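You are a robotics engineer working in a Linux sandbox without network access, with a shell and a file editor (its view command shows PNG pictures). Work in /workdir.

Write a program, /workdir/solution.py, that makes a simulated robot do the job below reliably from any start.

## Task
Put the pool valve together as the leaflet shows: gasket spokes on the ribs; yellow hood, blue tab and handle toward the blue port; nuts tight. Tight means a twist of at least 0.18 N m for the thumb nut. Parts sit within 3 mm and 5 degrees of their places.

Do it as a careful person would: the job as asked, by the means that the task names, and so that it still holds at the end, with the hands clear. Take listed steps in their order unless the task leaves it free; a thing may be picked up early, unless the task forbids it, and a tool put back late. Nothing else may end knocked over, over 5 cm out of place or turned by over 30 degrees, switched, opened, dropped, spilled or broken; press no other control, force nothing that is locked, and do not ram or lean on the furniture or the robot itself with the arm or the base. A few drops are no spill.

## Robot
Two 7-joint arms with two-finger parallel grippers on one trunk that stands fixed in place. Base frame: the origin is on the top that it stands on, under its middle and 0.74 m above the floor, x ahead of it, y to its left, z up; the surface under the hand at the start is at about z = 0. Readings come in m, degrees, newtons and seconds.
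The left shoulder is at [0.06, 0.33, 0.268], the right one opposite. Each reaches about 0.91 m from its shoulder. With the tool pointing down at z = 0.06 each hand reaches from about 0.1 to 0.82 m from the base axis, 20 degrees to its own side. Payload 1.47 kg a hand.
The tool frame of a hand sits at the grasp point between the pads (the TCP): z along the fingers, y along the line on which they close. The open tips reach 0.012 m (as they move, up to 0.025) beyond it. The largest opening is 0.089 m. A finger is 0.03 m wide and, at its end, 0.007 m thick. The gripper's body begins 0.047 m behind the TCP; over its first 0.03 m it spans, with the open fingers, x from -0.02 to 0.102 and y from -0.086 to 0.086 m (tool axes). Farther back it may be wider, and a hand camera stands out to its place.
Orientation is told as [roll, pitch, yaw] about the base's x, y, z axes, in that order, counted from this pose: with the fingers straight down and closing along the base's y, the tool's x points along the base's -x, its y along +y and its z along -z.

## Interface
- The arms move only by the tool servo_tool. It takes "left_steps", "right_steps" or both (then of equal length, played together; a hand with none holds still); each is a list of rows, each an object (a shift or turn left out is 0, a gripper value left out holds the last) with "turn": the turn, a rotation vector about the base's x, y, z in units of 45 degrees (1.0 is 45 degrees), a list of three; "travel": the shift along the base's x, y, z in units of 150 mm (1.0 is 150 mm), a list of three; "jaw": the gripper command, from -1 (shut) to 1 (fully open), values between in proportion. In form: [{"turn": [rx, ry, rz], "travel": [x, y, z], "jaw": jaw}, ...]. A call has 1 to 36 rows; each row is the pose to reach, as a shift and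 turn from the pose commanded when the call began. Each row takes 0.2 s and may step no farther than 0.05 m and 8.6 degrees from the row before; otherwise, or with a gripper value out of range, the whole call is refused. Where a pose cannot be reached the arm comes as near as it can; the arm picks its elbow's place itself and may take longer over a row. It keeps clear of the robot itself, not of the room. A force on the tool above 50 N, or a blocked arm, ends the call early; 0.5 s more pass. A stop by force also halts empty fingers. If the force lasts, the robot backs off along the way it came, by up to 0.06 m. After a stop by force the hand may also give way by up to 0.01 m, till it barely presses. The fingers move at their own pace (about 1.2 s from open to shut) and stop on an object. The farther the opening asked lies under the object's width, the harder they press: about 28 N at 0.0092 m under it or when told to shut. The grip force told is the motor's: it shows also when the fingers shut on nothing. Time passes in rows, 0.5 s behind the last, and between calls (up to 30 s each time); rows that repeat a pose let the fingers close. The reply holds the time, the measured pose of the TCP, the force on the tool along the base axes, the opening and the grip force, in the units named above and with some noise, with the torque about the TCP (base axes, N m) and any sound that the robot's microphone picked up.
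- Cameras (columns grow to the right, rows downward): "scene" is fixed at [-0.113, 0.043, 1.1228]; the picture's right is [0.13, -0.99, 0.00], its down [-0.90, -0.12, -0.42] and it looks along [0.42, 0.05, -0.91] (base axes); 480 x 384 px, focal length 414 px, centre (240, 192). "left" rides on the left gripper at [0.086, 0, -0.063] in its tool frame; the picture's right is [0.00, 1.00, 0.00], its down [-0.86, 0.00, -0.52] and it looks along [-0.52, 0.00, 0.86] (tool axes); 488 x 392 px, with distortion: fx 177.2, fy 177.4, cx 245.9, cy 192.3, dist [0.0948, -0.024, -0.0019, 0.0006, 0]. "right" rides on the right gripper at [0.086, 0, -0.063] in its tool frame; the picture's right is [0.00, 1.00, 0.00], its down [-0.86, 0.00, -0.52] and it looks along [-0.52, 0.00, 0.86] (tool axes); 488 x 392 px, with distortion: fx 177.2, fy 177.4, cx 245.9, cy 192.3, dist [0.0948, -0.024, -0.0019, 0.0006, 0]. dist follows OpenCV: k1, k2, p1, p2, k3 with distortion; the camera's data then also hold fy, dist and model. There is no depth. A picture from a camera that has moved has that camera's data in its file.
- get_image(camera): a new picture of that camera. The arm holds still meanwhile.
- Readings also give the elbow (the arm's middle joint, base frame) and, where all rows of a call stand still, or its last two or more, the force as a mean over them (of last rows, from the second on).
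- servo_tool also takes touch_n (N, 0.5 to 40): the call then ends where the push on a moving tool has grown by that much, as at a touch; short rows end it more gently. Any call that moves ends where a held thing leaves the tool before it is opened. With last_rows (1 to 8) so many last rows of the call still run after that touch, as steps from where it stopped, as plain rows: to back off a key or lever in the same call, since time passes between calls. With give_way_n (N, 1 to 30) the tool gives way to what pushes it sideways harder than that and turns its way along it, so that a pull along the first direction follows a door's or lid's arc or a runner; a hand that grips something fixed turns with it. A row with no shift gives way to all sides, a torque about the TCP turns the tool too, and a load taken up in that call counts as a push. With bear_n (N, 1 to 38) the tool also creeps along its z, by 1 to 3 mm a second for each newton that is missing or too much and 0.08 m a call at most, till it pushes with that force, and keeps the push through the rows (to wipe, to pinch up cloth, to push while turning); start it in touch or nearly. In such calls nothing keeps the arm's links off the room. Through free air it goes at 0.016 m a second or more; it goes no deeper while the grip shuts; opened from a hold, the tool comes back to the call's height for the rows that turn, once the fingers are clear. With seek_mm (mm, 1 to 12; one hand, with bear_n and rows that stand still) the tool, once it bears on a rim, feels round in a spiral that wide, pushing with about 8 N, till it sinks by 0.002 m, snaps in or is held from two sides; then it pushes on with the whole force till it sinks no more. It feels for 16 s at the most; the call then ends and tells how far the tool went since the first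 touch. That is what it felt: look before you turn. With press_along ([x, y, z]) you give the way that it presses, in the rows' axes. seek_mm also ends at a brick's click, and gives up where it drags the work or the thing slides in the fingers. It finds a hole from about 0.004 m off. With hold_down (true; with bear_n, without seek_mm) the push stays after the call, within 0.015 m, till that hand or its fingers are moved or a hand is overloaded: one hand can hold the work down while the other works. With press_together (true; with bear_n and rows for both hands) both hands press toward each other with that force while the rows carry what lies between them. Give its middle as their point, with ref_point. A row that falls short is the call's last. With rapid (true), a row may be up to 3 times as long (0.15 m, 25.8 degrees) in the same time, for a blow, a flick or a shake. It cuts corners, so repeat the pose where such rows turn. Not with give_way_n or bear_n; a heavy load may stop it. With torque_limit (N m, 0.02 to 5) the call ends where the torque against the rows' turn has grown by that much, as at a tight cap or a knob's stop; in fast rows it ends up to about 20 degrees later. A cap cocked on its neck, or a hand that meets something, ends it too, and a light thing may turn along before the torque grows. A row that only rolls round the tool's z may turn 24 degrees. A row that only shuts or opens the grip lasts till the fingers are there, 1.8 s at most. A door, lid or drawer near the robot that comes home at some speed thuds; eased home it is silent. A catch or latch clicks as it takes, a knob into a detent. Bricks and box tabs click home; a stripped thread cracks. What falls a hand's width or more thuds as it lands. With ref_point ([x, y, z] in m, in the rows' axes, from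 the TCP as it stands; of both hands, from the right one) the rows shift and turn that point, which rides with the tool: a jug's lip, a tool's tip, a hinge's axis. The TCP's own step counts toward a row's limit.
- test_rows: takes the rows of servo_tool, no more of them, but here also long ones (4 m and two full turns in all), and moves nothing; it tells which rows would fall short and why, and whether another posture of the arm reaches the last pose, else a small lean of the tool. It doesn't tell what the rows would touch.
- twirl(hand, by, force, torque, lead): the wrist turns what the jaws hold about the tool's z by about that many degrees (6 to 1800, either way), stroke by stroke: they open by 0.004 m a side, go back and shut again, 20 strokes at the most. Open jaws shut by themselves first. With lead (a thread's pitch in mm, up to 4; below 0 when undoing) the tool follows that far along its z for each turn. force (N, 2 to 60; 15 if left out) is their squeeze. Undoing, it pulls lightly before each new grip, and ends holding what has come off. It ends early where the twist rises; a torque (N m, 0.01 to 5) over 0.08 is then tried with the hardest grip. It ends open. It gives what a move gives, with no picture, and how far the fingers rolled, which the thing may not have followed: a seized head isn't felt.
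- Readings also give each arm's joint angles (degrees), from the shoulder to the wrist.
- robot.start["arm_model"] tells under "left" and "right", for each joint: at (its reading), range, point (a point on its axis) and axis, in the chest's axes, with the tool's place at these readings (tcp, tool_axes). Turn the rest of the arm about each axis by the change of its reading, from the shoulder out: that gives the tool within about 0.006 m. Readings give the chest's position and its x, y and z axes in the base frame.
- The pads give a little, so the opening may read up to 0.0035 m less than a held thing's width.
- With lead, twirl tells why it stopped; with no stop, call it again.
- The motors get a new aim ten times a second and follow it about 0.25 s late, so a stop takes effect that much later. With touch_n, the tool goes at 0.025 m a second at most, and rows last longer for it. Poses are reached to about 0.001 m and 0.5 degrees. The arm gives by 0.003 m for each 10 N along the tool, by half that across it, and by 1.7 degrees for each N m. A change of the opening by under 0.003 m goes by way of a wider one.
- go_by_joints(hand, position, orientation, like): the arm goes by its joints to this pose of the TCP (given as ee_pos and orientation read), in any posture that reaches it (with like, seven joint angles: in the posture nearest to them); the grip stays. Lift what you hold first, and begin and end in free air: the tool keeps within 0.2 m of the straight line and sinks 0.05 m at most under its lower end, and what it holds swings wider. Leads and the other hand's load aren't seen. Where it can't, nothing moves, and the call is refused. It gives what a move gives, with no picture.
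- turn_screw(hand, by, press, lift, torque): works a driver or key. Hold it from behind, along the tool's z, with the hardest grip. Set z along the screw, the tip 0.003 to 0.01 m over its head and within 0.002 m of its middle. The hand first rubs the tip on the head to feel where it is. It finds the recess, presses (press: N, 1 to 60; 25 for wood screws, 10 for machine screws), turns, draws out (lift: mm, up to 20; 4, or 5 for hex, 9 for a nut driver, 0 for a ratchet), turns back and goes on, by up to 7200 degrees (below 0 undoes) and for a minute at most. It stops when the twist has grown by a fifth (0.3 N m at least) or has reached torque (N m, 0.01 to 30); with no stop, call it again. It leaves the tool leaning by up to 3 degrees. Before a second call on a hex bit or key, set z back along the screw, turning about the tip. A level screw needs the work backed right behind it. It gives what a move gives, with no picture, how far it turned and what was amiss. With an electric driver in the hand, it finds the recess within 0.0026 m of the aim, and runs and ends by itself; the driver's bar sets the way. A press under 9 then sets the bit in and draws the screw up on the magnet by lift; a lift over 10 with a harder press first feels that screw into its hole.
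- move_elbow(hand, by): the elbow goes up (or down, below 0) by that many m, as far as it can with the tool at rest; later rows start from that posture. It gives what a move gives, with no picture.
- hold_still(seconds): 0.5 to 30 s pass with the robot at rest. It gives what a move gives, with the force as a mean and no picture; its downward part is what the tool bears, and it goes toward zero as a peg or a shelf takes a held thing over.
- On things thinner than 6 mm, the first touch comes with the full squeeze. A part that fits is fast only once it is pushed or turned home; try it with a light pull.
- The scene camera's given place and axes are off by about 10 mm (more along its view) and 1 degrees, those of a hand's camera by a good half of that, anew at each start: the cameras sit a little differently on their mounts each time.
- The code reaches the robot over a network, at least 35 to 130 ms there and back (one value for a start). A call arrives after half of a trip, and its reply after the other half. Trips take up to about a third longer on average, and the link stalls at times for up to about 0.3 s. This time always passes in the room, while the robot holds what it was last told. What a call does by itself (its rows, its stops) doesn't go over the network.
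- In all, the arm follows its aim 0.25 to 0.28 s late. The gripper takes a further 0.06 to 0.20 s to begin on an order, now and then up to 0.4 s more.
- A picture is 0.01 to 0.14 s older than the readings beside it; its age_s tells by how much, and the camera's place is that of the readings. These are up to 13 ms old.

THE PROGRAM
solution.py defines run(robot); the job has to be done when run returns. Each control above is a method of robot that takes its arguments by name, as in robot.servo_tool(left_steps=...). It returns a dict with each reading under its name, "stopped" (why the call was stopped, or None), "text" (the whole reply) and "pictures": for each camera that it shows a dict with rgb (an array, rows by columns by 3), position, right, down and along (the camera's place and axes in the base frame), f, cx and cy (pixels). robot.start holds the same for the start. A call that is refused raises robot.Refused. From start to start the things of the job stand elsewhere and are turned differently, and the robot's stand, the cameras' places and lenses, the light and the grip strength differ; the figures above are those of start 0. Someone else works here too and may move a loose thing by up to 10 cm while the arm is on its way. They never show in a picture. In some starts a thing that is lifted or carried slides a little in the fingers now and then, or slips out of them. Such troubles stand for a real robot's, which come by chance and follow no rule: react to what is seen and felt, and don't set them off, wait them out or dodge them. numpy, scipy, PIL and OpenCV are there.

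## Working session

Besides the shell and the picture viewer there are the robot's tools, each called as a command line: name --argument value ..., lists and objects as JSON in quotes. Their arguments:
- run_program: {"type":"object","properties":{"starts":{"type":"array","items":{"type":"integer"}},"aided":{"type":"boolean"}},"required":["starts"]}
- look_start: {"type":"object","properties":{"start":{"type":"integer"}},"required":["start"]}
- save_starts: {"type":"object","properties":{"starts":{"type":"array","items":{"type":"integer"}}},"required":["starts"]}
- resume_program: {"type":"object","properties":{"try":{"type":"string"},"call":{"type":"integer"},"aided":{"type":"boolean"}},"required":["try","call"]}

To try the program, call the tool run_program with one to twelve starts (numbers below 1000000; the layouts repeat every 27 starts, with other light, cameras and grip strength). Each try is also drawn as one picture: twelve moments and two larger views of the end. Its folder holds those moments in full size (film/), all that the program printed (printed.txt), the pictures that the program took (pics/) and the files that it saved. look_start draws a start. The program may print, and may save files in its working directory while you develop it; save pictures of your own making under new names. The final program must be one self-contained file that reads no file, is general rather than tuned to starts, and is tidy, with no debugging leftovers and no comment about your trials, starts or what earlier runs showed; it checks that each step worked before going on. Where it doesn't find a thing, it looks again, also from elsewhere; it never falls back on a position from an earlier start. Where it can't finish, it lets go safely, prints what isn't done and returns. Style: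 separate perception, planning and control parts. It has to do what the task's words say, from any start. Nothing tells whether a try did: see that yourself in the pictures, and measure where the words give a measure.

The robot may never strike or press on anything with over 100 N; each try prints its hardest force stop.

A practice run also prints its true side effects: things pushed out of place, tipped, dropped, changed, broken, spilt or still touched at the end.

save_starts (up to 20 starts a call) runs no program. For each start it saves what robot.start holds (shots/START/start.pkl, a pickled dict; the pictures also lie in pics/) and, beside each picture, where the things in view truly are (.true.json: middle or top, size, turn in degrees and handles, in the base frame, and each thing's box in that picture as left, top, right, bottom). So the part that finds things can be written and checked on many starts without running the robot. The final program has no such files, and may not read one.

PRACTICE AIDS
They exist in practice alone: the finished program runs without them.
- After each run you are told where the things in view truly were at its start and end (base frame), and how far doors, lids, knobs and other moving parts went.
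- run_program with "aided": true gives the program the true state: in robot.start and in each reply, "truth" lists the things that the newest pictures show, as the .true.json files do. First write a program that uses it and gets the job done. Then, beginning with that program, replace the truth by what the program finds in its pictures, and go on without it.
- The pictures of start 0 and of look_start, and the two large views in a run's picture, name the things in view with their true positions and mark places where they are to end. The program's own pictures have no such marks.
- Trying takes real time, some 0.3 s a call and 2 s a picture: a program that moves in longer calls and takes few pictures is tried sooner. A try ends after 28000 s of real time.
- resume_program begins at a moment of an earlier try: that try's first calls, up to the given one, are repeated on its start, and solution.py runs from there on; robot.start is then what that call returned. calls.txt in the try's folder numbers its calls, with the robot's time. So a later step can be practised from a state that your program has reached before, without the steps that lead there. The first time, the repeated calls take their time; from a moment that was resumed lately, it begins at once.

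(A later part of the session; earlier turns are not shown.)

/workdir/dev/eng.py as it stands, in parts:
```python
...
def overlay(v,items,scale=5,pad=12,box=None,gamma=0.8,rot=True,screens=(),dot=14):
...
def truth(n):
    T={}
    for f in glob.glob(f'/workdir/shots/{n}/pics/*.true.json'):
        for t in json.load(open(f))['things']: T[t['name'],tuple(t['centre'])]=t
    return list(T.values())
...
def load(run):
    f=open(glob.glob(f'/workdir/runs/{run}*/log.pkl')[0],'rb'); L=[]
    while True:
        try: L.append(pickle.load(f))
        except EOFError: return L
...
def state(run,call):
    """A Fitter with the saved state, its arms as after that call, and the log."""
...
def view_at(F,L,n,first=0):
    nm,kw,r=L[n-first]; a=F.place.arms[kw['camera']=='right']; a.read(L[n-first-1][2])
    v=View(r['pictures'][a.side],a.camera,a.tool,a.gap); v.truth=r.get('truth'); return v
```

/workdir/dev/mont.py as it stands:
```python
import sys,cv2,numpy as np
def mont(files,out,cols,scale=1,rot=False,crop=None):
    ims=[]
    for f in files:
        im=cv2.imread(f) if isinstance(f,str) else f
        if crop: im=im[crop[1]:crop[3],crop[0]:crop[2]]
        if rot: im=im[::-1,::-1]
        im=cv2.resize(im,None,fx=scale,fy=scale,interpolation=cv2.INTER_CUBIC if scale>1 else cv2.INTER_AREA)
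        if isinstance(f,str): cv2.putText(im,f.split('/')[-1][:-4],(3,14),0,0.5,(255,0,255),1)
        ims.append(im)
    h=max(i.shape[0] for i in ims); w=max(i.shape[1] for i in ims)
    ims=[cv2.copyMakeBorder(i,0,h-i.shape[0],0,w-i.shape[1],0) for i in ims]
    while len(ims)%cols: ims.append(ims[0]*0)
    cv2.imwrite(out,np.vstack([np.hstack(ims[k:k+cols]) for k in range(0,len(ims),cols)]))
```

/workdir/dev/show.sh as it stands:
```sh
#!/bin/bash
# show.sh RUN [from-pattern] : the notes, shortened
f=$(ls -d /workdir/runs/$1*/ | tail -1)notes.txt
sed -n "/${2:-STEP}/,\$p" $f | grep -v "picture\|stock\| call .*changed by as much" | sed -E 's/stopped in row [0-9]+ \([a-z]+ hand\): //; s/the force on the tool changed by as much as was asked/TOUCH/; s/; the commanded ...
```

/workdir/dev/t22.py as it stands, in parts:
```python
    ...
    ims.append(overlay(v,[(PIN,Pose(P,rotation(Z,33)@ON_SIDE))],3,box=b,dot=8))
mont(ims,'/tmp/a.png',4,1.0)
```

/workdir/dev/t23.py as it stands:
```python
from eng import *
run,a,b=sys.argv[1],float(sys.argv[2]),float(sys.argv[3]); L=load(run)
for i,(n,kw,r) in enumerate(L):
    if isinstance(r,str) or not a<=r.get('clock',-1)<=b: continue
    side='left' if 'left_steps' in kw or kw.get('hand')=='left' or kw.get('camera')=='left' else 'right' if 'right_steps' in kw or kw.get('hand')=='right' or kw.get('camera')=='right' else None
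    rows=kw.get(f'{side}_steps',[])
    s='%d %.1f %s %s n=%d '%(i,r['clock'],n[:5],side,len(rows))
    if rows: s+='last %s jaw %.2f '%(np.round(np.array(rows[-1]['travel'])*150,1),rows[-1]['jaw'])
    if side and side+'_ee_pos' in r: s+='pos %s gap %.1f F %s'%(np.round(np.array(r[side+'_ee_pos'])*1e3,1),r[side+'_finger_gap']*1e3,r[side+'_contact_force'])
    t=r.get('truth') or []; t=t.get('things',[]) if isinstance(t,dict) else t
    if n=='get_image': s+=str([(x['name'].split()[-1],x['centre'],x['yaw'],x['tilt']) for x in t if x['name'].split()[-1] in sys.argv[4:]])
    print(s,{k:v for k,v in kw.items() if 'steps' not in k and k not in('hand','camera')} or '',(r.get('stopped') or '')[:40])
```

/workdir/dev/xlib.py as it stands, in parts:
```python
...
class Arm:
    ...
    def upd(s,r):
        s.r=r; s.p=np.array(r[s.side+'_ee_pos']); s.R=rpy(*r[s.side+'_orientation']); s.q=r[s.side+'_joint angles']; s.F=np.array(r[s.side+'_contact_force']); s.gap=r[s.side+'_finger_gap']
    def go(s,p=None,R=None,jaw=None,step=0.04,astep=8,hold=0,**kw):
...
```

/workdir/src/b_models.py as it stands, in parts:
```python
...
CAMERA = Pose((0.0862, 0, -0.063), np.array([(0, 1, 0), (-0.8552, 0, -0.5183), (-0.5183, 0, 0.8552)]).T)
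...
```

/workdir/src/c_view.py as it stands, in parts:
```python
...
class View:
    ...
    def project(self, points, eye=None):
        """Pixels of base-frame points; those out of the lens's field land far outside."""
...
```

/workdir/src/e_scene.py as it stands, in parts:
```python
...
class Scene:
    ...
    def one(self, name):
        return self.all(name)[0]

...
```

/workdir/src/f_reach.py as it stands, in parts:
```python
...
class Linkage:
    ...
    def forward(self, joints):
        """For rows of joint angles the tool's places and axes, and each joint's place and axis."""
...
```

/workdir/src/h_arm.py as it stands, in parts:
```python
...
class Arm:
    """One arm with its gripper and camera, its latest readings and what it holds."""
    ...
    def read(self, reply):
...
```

```bash
cd /workdir; for s in 4 10 11; do echo == $s; cat runs/020_start$s/notes.txt | cut -c1-200; done; echo == 5;  W=230 dev/show.sh 020_start5 "STEP 5" "settled\|insert\|loose" | head -40; echo == 17;  W=230 dev/show.sh 020_start17 "STEP 6" "settled\|insert\|loose" | head -14
```

```text
== 4
   4.6 travel right (406.4 -130.0 300.0 y30.0 t175.0) [0.0008 0.2236] [ 24. -20.   5. 126.   2.  68.  -1.] [ 30. -19.   0. 126.   0.  69.   0.] None 
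   5.7   picture 3 right 
   5.7 END real 6.567 cpu 0.3445 
== 10
   4.6 travel left (406.4 129.9 300.0 y-30.0 t175.0) [0.0006 0.3078] [ 14. -20.  13. 126.   5.  69.  -4.] [ 30. -19.  -0. 126.  -0.  69.  -0.] None 
   5.8   picture 3 left 
   8.5 travel left (458.5 364.8 300.0 y5.0 t175.0) [0.0008 0.2   ] [ -2. -20.  -2. 126.  -1.  68.   1.] [ -5. -19.  -0. 126.  -0.  69.  -0.] None 
   9.6   picture 6 left 
  12.0 travel left (276.5 454.9 300.0 y30.0 t175.0) [0.0014 0.2828] [-17. -52.  -9. 146.  -8.  81.   8.] [-30. -51.  -0. 146.  -0.  80.  -0.] None 
  12.0 END real 14.27 cpu 0.7087 
== 11
   4.6 travel left (406.5 130.0 300.0 y-30.0 t175.0) [0.0004 0.2   ] [ 24. -20.   5. 126.   2.  69.  -2.] [ 30. -19.  -0. 126.   0.  69.  -0.] None 
   5.7   picture 3 left 
   5.7 END real 6.389 cpu 0.2948 
== 5
 331.3 STEP 5 nut after call 193 
 331.3 choose nut (58.7 -129.1 0.5 y-0.0 t1.3) to_seat 2.489 left (65.1 -129.8 33.0 y0.4 t165.1) | err [-1.3 1.7 -0. ] true y-70 t0
 335.7 travel right (309.9 -330.1 300.0 y-0.0 t175.0) [0.0037 0.1 ] [-3. -52. 2. 146. 2. 81. -2.] [0. -51. 0. 146. 0. 80. 0.] 
 342.4 travel left (85.6 -131.6 110.3 y56.0 t165.1) [0.0019 0.3984] [79. 10. 3. 125. 18. 50. 124.] [80. 11. 1. 125. 19. 50. 123.] 
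 346.4 travel left (83.0 -131.4 100.6 y0.4 t165.1) [0.0011 0.2277] [74. 12. 8. 125. 18. 48. 69.] [81. 7. 0. 123. 18. 54. 70.] 
 347.5 track nut 0.7491 (59.8 -131.4 -0.1 y10.0 t0.1) 2 | err [-0.2 -0.4 -0.6] true y-70 t0
 355.5 at grip [0.0561 0.4548 0.0677] 
 356.8 clasp nut 0.0239 0.0252 [0.11 0.14 0.36] 
 361.0 travel left (297.1 142.2 170.3 y-45.1 t165.2) [0.0034 0.3714] [54. -16. -14. 142. -5. 69. -2.] [39. -16. 0. 142. -1. 69. -5.] 
 362.2 before nut (294.5 146.8 136.1 y-45.6 t0.2) 0.5347 | err [0.5 -0.3 -0.4] true y-113 t0
 362.2 regard nut (295.0 146.3 136.6 y-45.6 t0.8) 0.5882 [0.7242 -0.0047 -0.4133] [0.1465 -0.5808 0.0023] | err [1.1 -0.8 0.1] true y-113 t0
 367.4 before nut (292.9 146.4 104.6 y-45.1 t0.3) 0.1177 | err [0.9 -0.6 2.1] true y-112 t0
 367.4 regard nut (293.3 146.1 102.9 y-45.1 t0.7) 0.6129 [0.47 -0.02 1.69] [-0.13 -0.9814 -0.0023] | err [1.3 -1. 0.4] true y-112 t0
 370.9 STEP 6 nut after call 220 
 370.9 choose nut (71.7 -226.6 0.9 y0.0 t0.7) to_seat 3.33 left (76.4 -222.4 33.4 y45.2 t165.2) | err [-2.3 1.3 0.4] true y-8 t0
 377.8 travel left (91.5 -208.6 110.8 y125.3 t165.2) [0.02 9.74] [75. 15. 6. 120. 16. 38. -156.] [81. 17. 2. 119. 19. 37. -166.] 
 379.8 travel left (89.6 -210.3 101.1 y45.2 t165.2) [0.03 90.28] [75. 15. 6. 121. 16. 38. -156.] [82. 5. -0. 92. 13. 75. 124.] 
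 379.8 SETBACK the left arm did not get to its pose 
 381.5 choose nut (71.7 -226.6 0.9 y0.0 t0.7) to_seat 3.158 left (76.4 -222.4 33.4 y45.2 t165.2) | err [-2.3 1.3 0.4] true y-8 t0
 382.9 travel left (91.5 -208.6 110.8 y125.3 t165.2) [0.02 10.32] [75. 15. 6. 121. 16. 38. -156.] [82. 11. 1. 116. 17. 46. -163.] 
 384.8 travel left (89.6 -210.3 101.1 y45.2 t165.2) [0.03 90.28] [75. 15. 6. 121. 16. 38. -156.] [82. 5. -0. 92. 13. 75. 124.] 
 384.8 SETBACK the left arm did not get to its pose 
 386.5 choose nut (71.7 -226.6 0.9 y0.0 t0.7) to_seat 3.158 left (76.4 -222.4 33.4 y45.2 t165.2) | err [-2.3 1.3 0.4] true y-8 t0
 388.0 travel left (91.5 -208.6 110.8 y125.3 t165.2) [0.02 10.32] [75. 15. 6. 121. 16. 38. -156.] [82. 11. 1. 116. 17. 46. -163.] 
 390.0 travel left (89.6 -210.3 101.1 y45.2 t165.2) [0.03 90.28] [75. 15. 6. 121. 16. 38. -156.] [82. 5. -0. 92. 13. 75. 124.] 
 390.0 SETBACK the left arm did not get to its pose 
 391.7 choose nut (71.7 -226.6 0.9 y0.0 t0.7) to_seat 3.158 left (76.4 -222.4 33.4 y45.2 t165.2) | err [-2.3 1.3 0.4] true y-8 t0
 393.3 travel left (91.5 -208.6 110.8 y125.3 t165.2) [0.02 10.32] [75. 15. 6. 121. 16. 38. -156.] [82. 11. 1. 116. 17. 46. -163.] 
 395.2 travel left (89.6 -210.3 101.1 y45.2 t165.2) [0.03 90.28] [75. 15. 6. 121. 16. 38. -156.] [82. 5. -0. 92. 13. 75. 124.] 
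 395.2 SETBACK the left arm did not get to its pose 
 396.9 choose nut (71.7 -226.6 0.9 y0.0 t0.7) to_seat 3.158 left (76.4 -222.4 33.4 y45.2 t165.2) | err [-2.3 1.3 0.4] true y-8 t0
 398.4 travel left (91.5 -208.6 110.8 y125.3 t165.2) [0.02 10.32] [75. 15. 6. 121. 16. 38. -156.] [82. 11. 1. 116. 17. 46. -163.] 
 400.3 travel left (89.6 -210.3 101.1 y45.2 t165.2) [0.03 90.28] [75. 15. 6. 121. 16. 38. -156.] [82. 5. -0. 92. 13. 75. 124.] 
 400.3 SETBACK the left arm did not get to its pose 
 402.0 choose nut (71.7 -226.6 0.9 y0.0 t0.7) to_seat 3.158 left (76.4 -222.4 33.4 y45.2 t165.2) | err [-2.3 1.3 0.4] true y-8 t0
 403.6 travel left (91.5 -208.6 110.8 y125.3 t165.2) [0.02 10.32] [75. 15. 6. 121. 16. 38. -156.] [82. 11. 1. 116. 17. 46. -163.] 
 405.5 travel left (89.6 -210.3 101.1 y45.2 t165.2) [0.03 90.28] [75. 15. 6. 121. 16. 38. -156.] [82. 5. -0. 92. 13. 75. 124.] 
 405.5 SETBACK the left arm did not get to its pose 
 407.2 choose nut (71.7 -226.6 0.9 y0.0 t0.7) to_seat 3.158 left (76.4 -222.4 33.4 y45.2 t165.2) | err [-2.3 1.3 0.4] true y-8 t0
 408.8 travel left (91.5 -208.6 110.8 y125.3 t165.2) [0.02 10.32] [75. 15. 6. 121. 16. 38. -156.] [82. 11. 1. 116. 17. 46. -163.] 
== 17
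 393.9 STEP 6 nut after call 223 
 393.9 choose nut (217.3 188.7 -0.1 y0.0 t1.1) to_seat 1.542 right (212.3 185.2 32.5 y-150.2 t165.7) | err [0.4 -0.4 -0.6] true y-170 t0
 397.4 travel right (195.7 174.4 110.0 y129.7 t165.7) [0.09 20.33] [53. 10. 21. 114. -16. 50. -26.] [79. 6. -1. 120. -14. 45. -42.] 
 398.3 travel right (197.8 175.8 100.3 y-150.2 t165.7) [0.1 100.23] [53. 10. 21. 114. -16. 50. -26.] [79. 15. -2. 125. -18. 32. -118.] 
 398.3 SETBACK the right arm did not get to its pose 
 398.3 choose nut (217.3 188.7 -0.1 y0.0 t1.1) to_seat 1.513 right (212.3 185.2 32.5 y-150.2 t165.7) | err [0.4 -0.4 -0.6] true y-170 t0
 399.5 travel right (195.7 174.4 110.0 y129.7 t165.7) [0.09 20.43] [53. 10. 21. 114. -16. 50. -26.] [79. 13. -2. 125. -18. 33. -38.] 
 400.4 travel right (197.8 175.8 100.3 y-150.2 t165.7) [0.1 100.23] [53. 10. 21. 114. -16. 50. -26.] [79. 15. -2. 125. -18. 32. -118.] 
 400.4 SETBACK the right arm did not get to its pose 
 400.4 choose nut (217.3 188.7 -0.1 y0.0 t1.1) to_seat 1.513 right (212.3 185.2 32.5 y-150.2 t165.7) | err [0.4 -0.4 -0.6] true y-170 t0
 401.6 travel right (195.7 174.4 110.0 y129.7 t165.7) [0.09 20.43] [53. 10. 21. 114. -16. 50. -26.] [79. 13. -2. 125. -18. 33. -38.] 
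 402.5 travel right (197.8 175.8 100.3 y-150.2 t165.7) [0.1 100.23] [53. 10. 21. 114. -16. 50. -26.] [79. 15. -2. 125. -18. 32. -118.] 
 402.5 SETBACK the right arm did not get to its pose 
 402.5 choose nut (217.3 188.7 -0.1 y0.0 t1.1) to_seat 1.513 right (212.3 185.2 32.5 y-150.2 t165.7) | err [0.4 -0.4 -0.6] true y-170 t0
```

```bash
cd /workdir/dev && cat > t27.py <<'EOF'
from eng import *
for run,a,b in (('020_start5',371,380.5),('020_start17',394,399)):
    for i,(n,kw,r) in enumerate(load(run)):
        if isinstance(r,dict) and a<r.get('clock',0)<b: print(run,i,n,r['stopped'],'|',r['text'][:900].replace('\n',' / '),'\n')
ims=[]
for n in (4,10,11):
    st=load(f'020_start{n}')[0][2]
    print(n,[(s,st[s+'_ee_pos'],st[s+'_joint angles']) for s in ('left','right')])
    ims.append(st['pictures']['scene']['rgb'][...,::-1])
mont(ims,'/tmp/a.png',3,1.0)
EOF
python3 t27.py
```

```text
020_start5 221 servo_tool None | clock: 376.5 / left_ee_pos: [0.1458, -0.1695, 0.1207] / left_orientation: [-11.2, 5.0, -27.7] / left_contact_force: [-0.6, -0.5, 0.2] / left_torque: [-0.02, -0.03, -0.01] / left_finger_gap: 0.0883 / left_gripper_force: 0.1 / left_joint angles: [75.1, 11.9, 1.7, 122.9, 16.4, 41.2, -142.4] / left_elbow: [0.0857, 0.2218, 0.5429] / right_ee_pos: [0.3083, -0.3285, 0.3028] / right_orientation: [0.0, 4.9, -179.9] / right_contact_force: [-0.3, 0.0, 0.8] / right_torque: [0.03, 0.0, 0.01] / right_finger_gap: 0.0887 / right_gripper_force: 0.1 / right_joint angles: [-2.9, -51.4, 2.1, 145.9, 1.8, 80.6, -1.8] / right_elbow: [-0.1369, -0.3185, 0.4931] / left joints allow a turn about the tool's z of: [30.0, -40.0] / chest position: [-0.0001, -0.0001, 0.268] / chest axes: [[1.0, 0.0, 0.0], [0.0, 1.0, 0.0], [0.0, 0.0, 1.0]] 

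020_start5 222 servo_tool None | clock: 377.8 / left_ee_pos: [0.1119, -0.1965, 0.1151] / left_orientation: [-13.8, 0.6, -45.3] / left_contact_force: [-0.2, 0.6, 0.5] / left_torque: [-0.03, 0.03, -0.02] / left_finger_gap: 0.0883 / left_gripper_force: 0.0 / left_joint angles: [75.0, 15.0, 6.3, 120.4, 16.2, 38.1, -156.4] / left_elbow: [0.0869, 0.2058, 0.5371] / left hand out of reach, approached as far as the arm can: row 3 (row 3: the arm would meet the other arm; short by 0.014 m and 6.0 degrees) / right_ee_pos: [0.3083, -0.3285, 0.3028] / right_orientation: [0.0, 4.9, -179.9] / right_contact_force: [-0.6, 1.2, 0.3] / right_torque: [-0.03, -0.02, -0.02] / right_finger_gap: 0.0887 / right_gripper_force: 0.0 / right_joint angles: [-2.9, -51.4, 2.1, 145.9, 1.8, 80.6, -1.8] / right_elbow: [-0.1369, -0.3185, 0.4931] / left joints allow a turn about the tool's z of: [20.0, 0.0] / chest position: [-0.0001, -0.0001, 0.268] / chest axes: [[1.0, 0.0, 0.0], [0.0, 1.0, 0. 

020_start5 223 servo_tool None | clock: 378.9 / left_ee_pos: [0.1122, -0.1963, 0.1152] / left_orientation: [-13.8, 0.6, -45.2] / left_contact_force: [-0.2, -0.5, 0.1] / left_torque: [-0.02, -0.01, 0.01] / left_finger_gap: 0.0883 / left_gripper_force: 0.0 / left_joint angles: [75.0, 15.0, 6.3, 120.5, 16.2, 38.1, -156.4] / left_elbow: [0.0881, 0.2044, 0.5365] / left hand out of reach, approached as far as the arm can: row 1 (row 1: the arm would meet the other arm; short by 0.023 m and 0.0 degrees) / right_ee_pos: [0.3083, -0.3285, 0.3028] / right_orientation: [0.0, 4.9, -179.9] / right_contact_force: [-0.5, 0.6, -0.3] / right_torque: [-0.02, -0.03, 0.03] / right_finger_gap: 0.0887 / right_gripper_force: 0.0 / right_joint angles: [-2.9, -51.5, 2.1, 145.9, 1.8, 80.6, -1.8] / right_elbow: [-0.1369, -0.3185, 0.4931] /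 left joints allow a turn about the tool's z of: [20.0, 0.0] / chest position: [-0.0001, -0.0001, 0.268] / chest axes: [[1.0, 0.0, 0.0], [0.0, 1.0, 0 

020_start5 224 servo_tool None | clock: 379.8 / left_ee_pos: [0.1123, -0.1963, 0.1151] / left_orientation: [-13.8, 0.6, -44.7] / left_contact_force: [0.1, -0.6, 0.4] / left_torque: [-0.03, 0.01, 0.0] / left_finger_gap: 0.0883 / left_gripper_force: 0.1 / left_joint angles: [75.1, 14.9, 6.2, 120.6, 16.2, 37.9, -155.9] / left_elbow: [0.0881, 0.2044, 0.5365] / left hand out of reach, approached as far as the arm can: row 1 (row 1: the arm would meet the other arm; short by 0.001 m and 8.0 degrees) / right_ee_pos: [0.3084, -0.3285, 0.3028] / right_orientation: [0.0, 4.9, -179.9] / right_contact_force: [-0.5, 0.2, -0.7] / right_torque: [0.02, 0.01, 0.0] / right_finger_gap: 0.0887 / right_gripper_force: 0.1 / right_joint angles: [-2.9, -51.4, 2.1, 145.9, 1.8, 80.6, -1.8] / right_elbow: [-0.1369, -0.3185, 0.4931] / left joints allow a turn about the tool's z of: [20.0, 0.0] / chest position: [-0.0001, -0.0001, 0.268] / chest axes: [[1.0, 0.0, 0.0], [0.0, 1.0, 0.0], [ 

020_start17 224 servo_tool None | clock: 397.4 / left_ee_pos: [0.185, 0.5471, 0.3007] / left_orientation: [0.1, 4.9, -120.0] / left_contact_force: [0.5, -0.3, 0.4] / left_torque: [0.01, 0.01, 0.01] / left_finger_gap: 0.0887 / left_gripper_force: 0.1 / left_joint angles: [-47.3, -51.7, -8.4, 145.9, -7.2, 80.5, 8.1] / left_elbow: [-0.0804, 0.1941, 0.491] / right_ee_pos: [0.2394, 0.1754, 0.1916] / right_orientation: [11.7, 1.1, -70.3] / right_contact_force: [-0.3, -0.3, 0.4] / right_torque: [-0.03, 0.0, 0.03] / right_finger_gap: 0.0891 / right_gripper_force: 0.1 / right_joint angles: [53.2, 10.0, 21.3, 114.0, -16.4, 50.0, -25.8] / right_elbow: [0.1035, -0.2383, 0.5483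] / right hand out of reach, approached as far as the arm can: row 11 (row 11: the arm would meet the other arm; short by 0.012 m and 6.0 degrees) / right joints allow a turn about the tool's z of: [200.0, 0.0] / chest position: [-0.0, -0.0, 0.268] / chest axes: [[1.0, 0.0, 0.0], [0.0, 1.0, 0.0], [0. 

020_start17 225 servo_tool None | clock: 398.3 / left_ee_pos: [0.1851, 0.5471, 0.3007] / left_orientation: [0.1, 5.0, -120.0] / left_contact_force: [-0.7, -0.3, -0.1] / left_torque: [-0.03, 0.0, -0.01] / left_finger_gap: 0.0887 / left_gripper_force: 0.1 / left_joint angles: [-47.3, -51.7, -8.4, 145.9, -7.2, 80.5, 8.1] / left_elbow: [-0.0804, 0.1941, 0.491] / right_ee_pos: [0.2396, 0.1755, 0.1914] / right_orientation: [11.7, 1.1, -70.4] / right_contact_force: [-0.4, -0.2, -0.5] / right_torque: [0.02, 0.0, -0.02] / right_finger_gap: 0.0891 / right_gripper_force: 0.0 / right_joint angles: [53.2, 10.0, 21.3, 113.9, -16.3, 50.1, -25.8] / right_elbow: [0.1035, -0.2383, 0.5483] / right hand out of reach, approached as far as the arm can: row 1 (row 1: the arm would meet the other arm; short by 0.004 m and 4.0 degrees) / right joints allow a turn about the tool's z of: [200.0, 0.0] / chest position: [-0.0, -0.0, 0.268] / chest axes: [[1.0, 0.0, 0.0], [0.0, 1.0, 0.0],  

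4 [('left', [0.3415, 0.4187, 0.3604], [-39.0, -36.6, 14.4, 126.2, 8.5, 89.5, 152.5]), ('right', [0.3912, 0.0185, 0.3923], [42.4, 2.0, 4.2, 87.5, -0.2, 90.4, -133.4])]
10 [('left', [0.4625, 0.023, 0.3206], [26.5, 5.3, 11.5, 95.5, -1.1, 79.2, -141.8]), ('right', [0.2099, -0.7013, 0.3433], [-66.9, -15.1, -1.0, 113.7, -0.3, 81.4, 112.3])]
11 [('left', [0.319, -0.031, 0.3832], [48.1, -5.7, 5.8, 97.8, 0.6, 87.9, -126.2]), ('right', [0.3192, -0.4198, 0.3675], [-50.3, -42.1, 19.2, 127.0, 12.7, 93.4, 145.0])]
```

View /tmp/a.png

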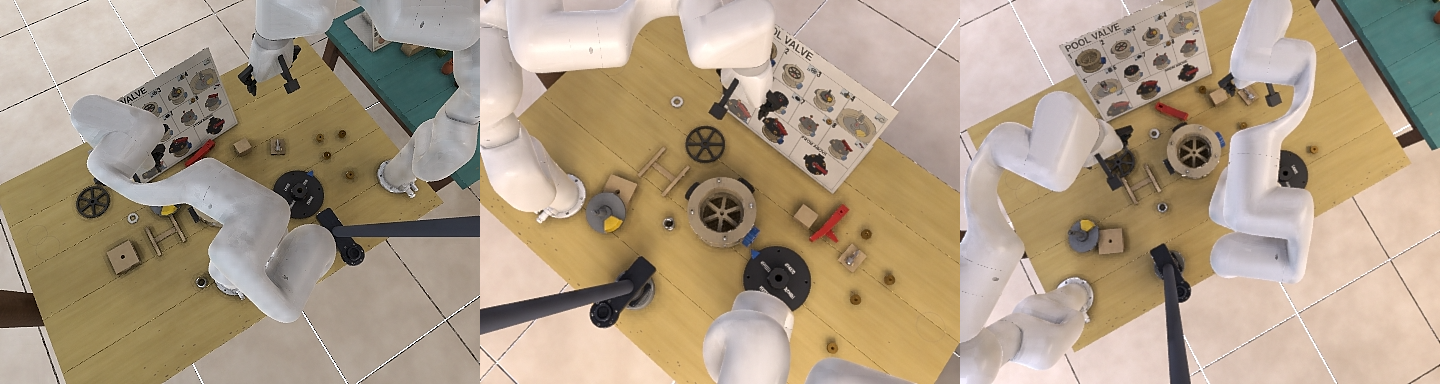

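```bash
cd /workdir/dev && cat > t28.py <<'EOF'
from eng import *
def segd(a,b,c,d):
    t=np.linspace(0,1,41)[:,None]; return np.linalg.norm((a+t*(b-a))[:,None]-(c+t*(d-c)),axis=2).min()
for run,i in (('020_start5',222),('020_start5',224),('020_start17',224)):
    L=load(run)
    class R: start=L[0][2]
    S={}
    for s in ('left','right'):
        a=Arm(R,s); a.read(L[i][2]); p,Rm,pts,ax=a.linkage.forward(a.joints[None]); pts=pts[0]
        S[s]={'base':(pts[0]*(1,1,0),pts[0]),'upper':(pts[1],pts[3]),'fore':(pts[3],pts[5]),'wrist':(pts[5],pts[6]),'hand':(pts[6],p[0]),'cam':((a.tool@CAMERA).p,a.tool((0,0,-0.1)))}
        if i==222: print(s,np.round(pts,3).tolist(),p)
    print(run,sorted((round(segd(*u,*v),3),k,m) for k,u in S['left'].items() for m,v in S['right'].items())[:6])
import collections
C=collections.Counter()
for f in glob.glob('/workdir/runs/0*/log.pkl'):
    run=f.split('/')[-2]
    for n,kw,r in load(run):
        if isinstance(r,dict):
            for m in re.findall(r'\(row \d+: ([^;)]*)',r.get('text','')): C[run,m]+=1
print(C)
EOF
python3 t28.py
```

```text
left [[0.06, 0.33, 0.268], [0.06, 0.33, 0.268], [0.08, 0.257, 0.551], [0.087, 0.206, 0.537], [0.128, -0.087, 0.349], [0.128, -0.087, 0.349], [0.139, -0.173, 0.261]] [[ 0.11 -0.2   0.12]]
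right [[0.06, -0.33, 0.268], [0.06, -0.33, 0.268], [-0.169, -0.318, 0.451], [-0.136, -0.318, 0.492], [0.211, -0.326, 0.542], [0.211, -0.326, 0.542], [0.295, -0.329, 0.452]] [[ 0.31 -0.33  0.3 ]]
020_start5 [(np.float64(0.143), 'hand', 'base'), (np.float64(0.165), 'cam', 'base'), (np.float64(0.173), 'hand', 'upper'), (np.float64(0.174), 'cam', 'upper'), (np.float64(0.176), 'wrist', 'base'), (np.float64(0.176), 'wrist', 'upper')]
020_start5 [(np.float64(0.144), 'hand', 'base'), (np.float64(0.166), 'cam', 'base'), (np.float64(0.174), 'hand', 'upper'), (np.float64(0.175), 'cam', 'upper'), (np.float64(0.176), 'wrist', 'base'), (np.float64(0.177), 'wrist', 'upper')]
020_start17 [(np.float64(0.16), 'base', 'cam'), (np.float64(0.16), 'upper', 'cam'), (np.float64(0.228), 'upper', 'hand'), (np.float64(0.229), 'upper', 'wrist'), (np.float64(0.23), 'base', 'hand'), (np.float64(0.236), 'base', 'wrist')]Traceback (most recent call last):
  File "/workdir/dev/t28.py", line 17, in <module>
    for n,kw,r in load(run):
        ^^^^^^
ValueError: too many values to unpack (expected 3)
```

```bash
cd /workdir && W=210 dev/show.sh 020_start15 "STEP 5" "settled\|loose\|travel" | awk '/STEP 9/{exit} {print}' | uniq; W=210 dev/show.sh 020_start15 "STEP 10" "settled\|travel" | uniq
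```

```text
 290.1 STEP 5 nut after call 167 
 290.1 choose nut (441.1 -9.4 -0.5 y0.0 t0.8) to_seat 0.5279 left (441.4 -9.6 29.0 y-45.0 t179.2) | err [0.2 0.6 -1. ] true y174 t0
 300.6 track nut 0.4674 (441.0 -10.0 -0.7 y-11.2 t0.2) 2 | err [0. -0. -1.2] true y174 t0
 309.4 at grip [0.0697 0.5847 0.03 ] 
 310.8 clasp nut 0.0255 0.0252 [-0.04 0.05 0.23] 
 315.2 before nut (393.0 47.5 137.9 y0.0 t0.2) 0.4023 | err [0. 0.5 -0.6] true y174 t0
 315.2 regard nut (394.0 46.9 138.9 y0.0 t0.6) 0.4992 [1.13 -0.19 -1.01] [-0.2855 -0.4096 -0.0024] | err [1.1 -0.2 0.4] true y174 t0
 316.8 insert [-0.29 -0.34 12.93] [-0.011 0.0764 -0.186 ] [-0.6 0.1 -0.5] 
 318.3 insert [0.3063 -0.4426 -0.0721] [-0.011 0.0764 -0.186 ] [-0.6 -0.5 0.7] TOUCH 
 320.9 STEP 6 nut after call 188 
 320.9 choose nut (201.3 -12.2 0.7 y0.0 t0.7) to_seat 0.7399 right (201.5 -12.4 30.2 y75.0 t179.3) | err [1.3 -0.3 0.2] true y89 t0
 335.4 track nut 0.7948 (199.9 -12.2 -0.5 y-0.8 t0.8) 2 | err [0. -0.2 -1. ] true y89 t0
 342.8 at grip [0.5023 -0.3779 0.1878] 
 344.1 clasp nut 0.0252 0.0252 [-0.1 -0.04 0.11] 
 349.0 before nut (286.8 152.3 137.9 y-14.8 t0.3) 0.3992 | err [-0.2 0.3 -0.6] true y74 t1
 349.0 regard nut (287.4 153.4 138.7 y-14.8 t0.5) 0.531 [1.18 -0.06 -0.77] [-0.3825 -0.328 -0.0022] | err [0.3 1.4 0.2] true y74 t1
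 350.7 insert [-0.37 -0.54 13.7 ] [-0.1671 0.0822 0.019 ] [-0.5 -0.8 -0.3] 
 352.2 insert [0.5015 0.383 -0.0935] [-0.1294 -0.0541 0.0188] [1. 1.1 0.5] TOUCH 
 367.4 stroke (286.7 152.4 122.7 y-111.6 t179.9) 0.0255 [-0.8 -2.7 0.8] [92. 22. -30. 110. 14. 52. 167.] 
 375.8 stroke (287.1 153.3 122.4 y-119.9 t179.9) 0.0242 [0.6 -1.4 0.4] [94. 22. -32. 110. 15. 52. 174.] 
 384.3 stroke (286.3 152.1 122.9 y-120.5 t179.6) 0.0259 [-0.7 -4.6 2.5] [93. 22. -31. 110. 14. 52. 176.] 
 392.7 stroke (287.4 153.5 122.1 y-119.9 t179.4) 0.0241 [1.5 4.3 1. ] [92. 21. -30. 111. 14. 50. 175.] 
 401.3 stroke (286.6 152.0 122.1 y-119.2 t179.9) 0.026 [-1.2 -2.7 -0.1] [91. 21. -29. 111. 13. 51. 175.] 
 410.2 stroke (287.2 153.3 123.5 y-119.6 t179.8) 0.024 [0.3 -1.9 2.6] [91. 21. -29. 110. 13. 51. 175.] 
 417.1 call 229 servo_tool the torque grew by the amount asked [] 
 417.1 stroke (287.0 152.5 122.3 y48.5 t179.7) 0.0238 [-0.5 1.3 -0.3] [69. 19. -5. 111. 2. 50. 14.] 
 429.4 call 230 twirl the twist at the wrist rose to the torque asked for [] 
 429.4 twirl (287.0 152.7 122.2 y35.8 t179.8) 1 2 the twist at the wrist rose to the torque asked for 0.0371 
 433.5 INSPECT nut 0.9555 (288.4 154.0 94.2 y-89.8 t0.4) [1.86 0.23] 1 | err [1.4 1.1 1.7] true y58 t0
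 433.5 STEP 7 nut after call 234 
 433.5 choose nut (166.4 -330.8 0.1 y-0.0 t1.1) to_seat 2.215 left (172.1 -328.8 32.7 y14.8 t165.8) | err [0.2 -1.7 -0.4] true y-104 t0
 448.2 track nut 0.7612 (166.0 -328.6 0.1 y7.3 t0.5) 2 | err [-0. 0.4 -0.4] true y-104 t0
 455.9 at grip [1.07 0.44 -0.06] 
 457.3 clasp nut 0.0249 0.0252 [0.09 0.02 0.24] 
 464.2 before nut (391.8 152.6 137.8 y-44.8 t0.0) 0.1636 | err [-0.2 0.6 0.3] true y-141 t0
 464.2 regard nut (392.7 152.3 137.5 y-44.8 t0.8) 0.4746 [0.9583 -0.2222 0.3285] [-0.3472 -0.7411 -0.0039] | err [0.8 0.3 0. ] true y-141 t0
 466.8 insert [-0.25 0.14 12.56] [-0.2335 0.1641 -0.208 ] [-0.1 0.5 -0.4] 
 468.3 insert [0.7518 -0.2562 -0.5353] [-0.2335 0.1641 -0.208 ] [1.1 -0.9 0.6] TOUCH 
 470.5 STEP 8 nut after call 258 
 470.5 choose nut (403.2 -388.6 0.2 y-0.0 t1.4) to_seat 0.6621 right (402.8 -389.2 29.7 y-15.0 t178.6) | err [0.1 0.3 -0.3] true y-66 t0
 484.1 track nut 0.8111 (402.5 -388.7 -0.8 y-3.7 t0.6) 2 | err [-0.5 0.3 -1.3] true y-66 t0
 490.2 at grip [-0.1155 -0.5735 0.1475] 
 491.5 clasp nut 0.0258 0.0252 [0.1 0.02 0.19] 
 497.4 before nut (286.4 47.4 138.4 y75.4 t0.3) 0.4626 | err [0.4 0.4 -1.1] true y9 t1
 497.4 regard nut (286.8 48.4 139.4 y75.4 t0.1) 0.6072 [1.07 -0.12 -1.01] [-0.3322 -0.0886 -0.0001] | err [0.8 1.4 -0.1] true y9 t1
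 499.8 insert [0. -0.45 14.09] [0.0081 -0.1225 -0.2863] [-0.8 0. 0. ] 
 501.3 insert [0.4525 0.9401 -0.2088] [0.1813 -0.2227 -0.2865] [1.1 2.6 0.1] TOUCH 
 561.9 STEP 10 pin after call 319 
 561.9 choose pin (388.1 -293.8 18.5 y65.7 t89.3) to_seat 7.357 left (366.2 -283.9 40.4 y-24.3 t161.3) | err [1.2 0. 0.6] true y-109 t90
 570.2 track pin 0.6802 (387.3 -294.9 18.2 y75.3 t89.8) 2 | err [0.9 0.1 0.2] true y-109 t90
 576.4 at grip [0.3421 -0.0568 0.2741] 
 577.8 clasp pin 0.0153 0.016 [0.12 0.2 0.97] 
 583.9 before pin (290.2 100.9 164.1 y90.4 t89.8) 0.1957 | err [-1. 0.9 0.1] true y-92 t90
 583.9 regard pin (291.5 101.3 162.6 y88.6 t91.4) 0.5188 [-1.53 -0. 1.28] [-1.73 -1.17 -0.03] | err [0.3 1.2 -1.6] true y-92 t90
 583.9 loose pin (291.4 101.5 161.9 y88.8 t93.6) 0.5413 [-2.27 0.03 1.18] [-1.49 -3.5 -0.21] | err [0.1 1.4 -2.6] true y-92 t90
 585.6 insert [-38.05 -0.74 -0.05] [-0.0383 0.1865 -0.2106] [0.4 0.3 0.3] 
 586.9 SETBACK the pin slipped out of the fingers 
 598.7 find pin [0.3062 0.0977 0.1389] 0.6446 (274.2 67.2 99.2 y54.3 t98.8) | err [-1.6 -0.3 -3. ] true y-122 t90
 610.8 INSPECT handle 0.9371 (339.0 99.7 124.7 y-87.8 t0.9) [2.53 2.24] 2 | err [-0.2 0.4 -2.1] true y-88 t0
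 610.8 choose pin (274.2 67.2 99.2 y54.3 t98.8) to_seat 2.411 right (263.9 74.5 122.0 y-35.7 t171.2) | err [-2.6 -1.3 -3. ] true y-122 t90
 623.4 track pin 0.5753 (274.9 67.6 99.6 y52.6 t90.2) 2 | err [-1.9 -2.2 -1.4] true y-122 t90
 631.2 at grip [0.4306 -0.5603 -0.3524] 
 632.4 clasp pin 0.0161 0.016 [1.15 1.02 0.02] 
 637.3 before pin (289.0 99.8 164.8 y89.9 t89.9) 0.2318 | err [-0.2 -0.2 3.8] true y-105 t110
 637.3 regard pin (289.3 100.2 164.4 y91.0 t90.6) 0.3758 [-0.3636 -0.3474 0.3461] [1.15 -0.72 0.01] | err [0.1 0.3 3.3] true y-105 t110
 637.3 loose pin (288.8 100.2 161.7 y91.2 t108.7) 0.5938 [-3.06 -0.36 -0.19] [1.3 -18.74 0.43] | err [-0.8 0.4 -1.8] true y-105 t110
 639.0 insert [-37.48 0.05 -0.23] [-0.1165 -0.1412 0.1425] [-0.5 -0.4 -0.4] 
 641.6 insert [1.06 -0.15 -1.01] [-0.1141 0.0588 0.1427] [-0.3 -0.5 -2.3] TOUCH 
 649.4 pushed [0.2122 0.405 -0.9456] [0.2 -0.1 0. ] 0 TOUCH 
 654.4 INSPECT pin 0.7828 (327.1 100.8 135.0 y89.9 t89.3) [2.82 0.45] 1 | err [-1.1 -0.2 -2.9] true y-85 t87
 656.5 END real 1054 cpu 43.28 
```

```bash
cd /workdir/dev && python3 t23.py 020_start15 638 657 | cut -c1-200; cat > t29.py <<'EOF'
from eng import *
ims=[]
for run,call in (('020_start15',319),('019_start3',311),('019_start1',344)):
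    F,L=state(run,call); pics=[i for i,x in enumerate(L) if x[0]=='get_image']
    v=view_at(F,L,pics[-1]); b=F.scene.one('body').pose; c=v.project(b((0,-0.005,0.139)))
    ims.append(overlay(v,[],6,box=[int(c[0]-45),int(c[1]-45),int(c[0]+45),int(c[1]+45)]))
    T=v.truth['things'] if isinstance(v.truth,dict) else v.truth
    print([t for t in T if 'pin' in t['name'] or 'valve handle' in t['name']])
mont(ims,'/tmp/a.png',3,1.0)
EOF
python3 t29.py
```

```text
366 639.0 servo right n=4 last [ -5.8   0.  -28.5] jaw -1.00 pos [268.1  99.9 156.6] gap 16.1 F [-0.5, -0.4, -0.4]  
367 641.6 servo right n=1 last [39.5  0.1 -0. ] jaw -1.00 pos [306.7  99.7 155.9] gap 16.1 F [-0.3, -0.5, -2.3] {'touch_n': 4} stopped in row 1 (right hand): the force
368 642.6 servo right n=1 last [0. 0. 0.] jaw -0.37 pos [306.3 100.  157.4] gap 28.4 F [-1.7, 0.0, 0.5]  
369 643.9 servo right n=1 last [0. 0. 0.] jaw -0.28 pos [306.5  99.7 157.1] gap 32.4 F [-2.1, -1.2, 0.8]  
370 645.3 servo right n=4 last [-25.   -0.1   0. ] jaw -0.28 pos [281.9  99.3 157.2] gap 32.4 F [0.2, -0.4, 0.2]  
371 646.7 servo right n=4 last [3.5 0.5 1.5] jaw -0.28 pos [284.7 100.3 158.1] gap 32.4 F [-0.3, -0.4, 0.1]  
372 647.9 servo right n=1 last [0. 0. 0.] jaw -1.00 pos [285.  100.3 158.1] gap 0.0 F [-0.1, 0.2, -0.2]  
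373 649.4 servo right n=1 last [15.4 -0.5  0.6] jaw -1.00 pos [297.6 100.2 157.8] gap 0.0 F [0.2, -0.1, 0.0] {'touch_n': 4} stopped in row 1 (right hand): the force
374 650.2 servo right n=1 last [-8. -0.  0.] jaw -1.00 pos [288.8  99.6 158.6] gap 0.0 F [0.0, 0.9, -0.2]  
375 651.1 servo right n=2 last [ 0.   0.  36.4] jaw -1.00 pos [288.7 100.6 194.2] gap 0.0 F [-0.5, -0.2, 0.5]  
376 653.3 servo right n=1 last [0. 0. 0.] jaw 1.00 pos [289.1  99.9 194.3] gap 88.8 F [0.5, 0.3, -0.2]  
377 654.4 hold_ None n=0  {'seconds': 0.5} 
379 656.5 servo right n=7 last [  0.    0.  105.7] jaw 1.00 pos [289.5  99.9 300.8] gap 88.8 F [0.4, -0.8, 0.0]  
[{'name': 'valve handle', 'centre': [0.341, 0.055, 0.123], 'size': [0.132, 0.025, 0.06], 'yaw': -90.0, 'tilt': 0, 'foot_top_z': [0.093, 0.153]}, {'name': 'handle pin', 'centre': [0.336, 0.101, 0.138], 'size': [0.016, 0.016, 0.047], 'yaw': -85.0, 'tilt': 87, 'foot_top_z': [0.126, 0.151]}]
[{'name': 'valve handle', 'centre': [0.34, -0.146, 0.123], 'size': [0.132, 0.025, 0.06], 'yaw': -91.0, 'tilt': 0, 'foot_top_z': [0.093, 0.153]}, {'name': 'handle pin', 'centre': [0.335, -0.1, 0.138], 'size': [0.016, 0.016, 0.047], 'yaw': -94.0, 'tilt': 87, 'foot_top_z': [0.126, 0.151]}]
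[{'name': 'valve handle', 'centre': [0.342, -0.046, 0.123], 'size': [0.132, 0.025, 0.06], 'yaw': -89.0, 'tilt': 0, 'foot_top_z': [0.093, 0.153]}, {'name': 'handle pin', 'centre': [0.335, 0.0, 0.138], 'size': [0.016, 0.016, 0.047], 'yaw': -89.0, 'tilt': 87, 'foot_top_z': [0.128, 0.149]}, {'name': 'pin holder', 'centre': [0.467, -0.37, 0.009], 'size': [0.05, 0.06, 0.018], 'yaw': -70.0, 'tilt': 0, 'foot_top_z': [0.0, 0.018]}]
```

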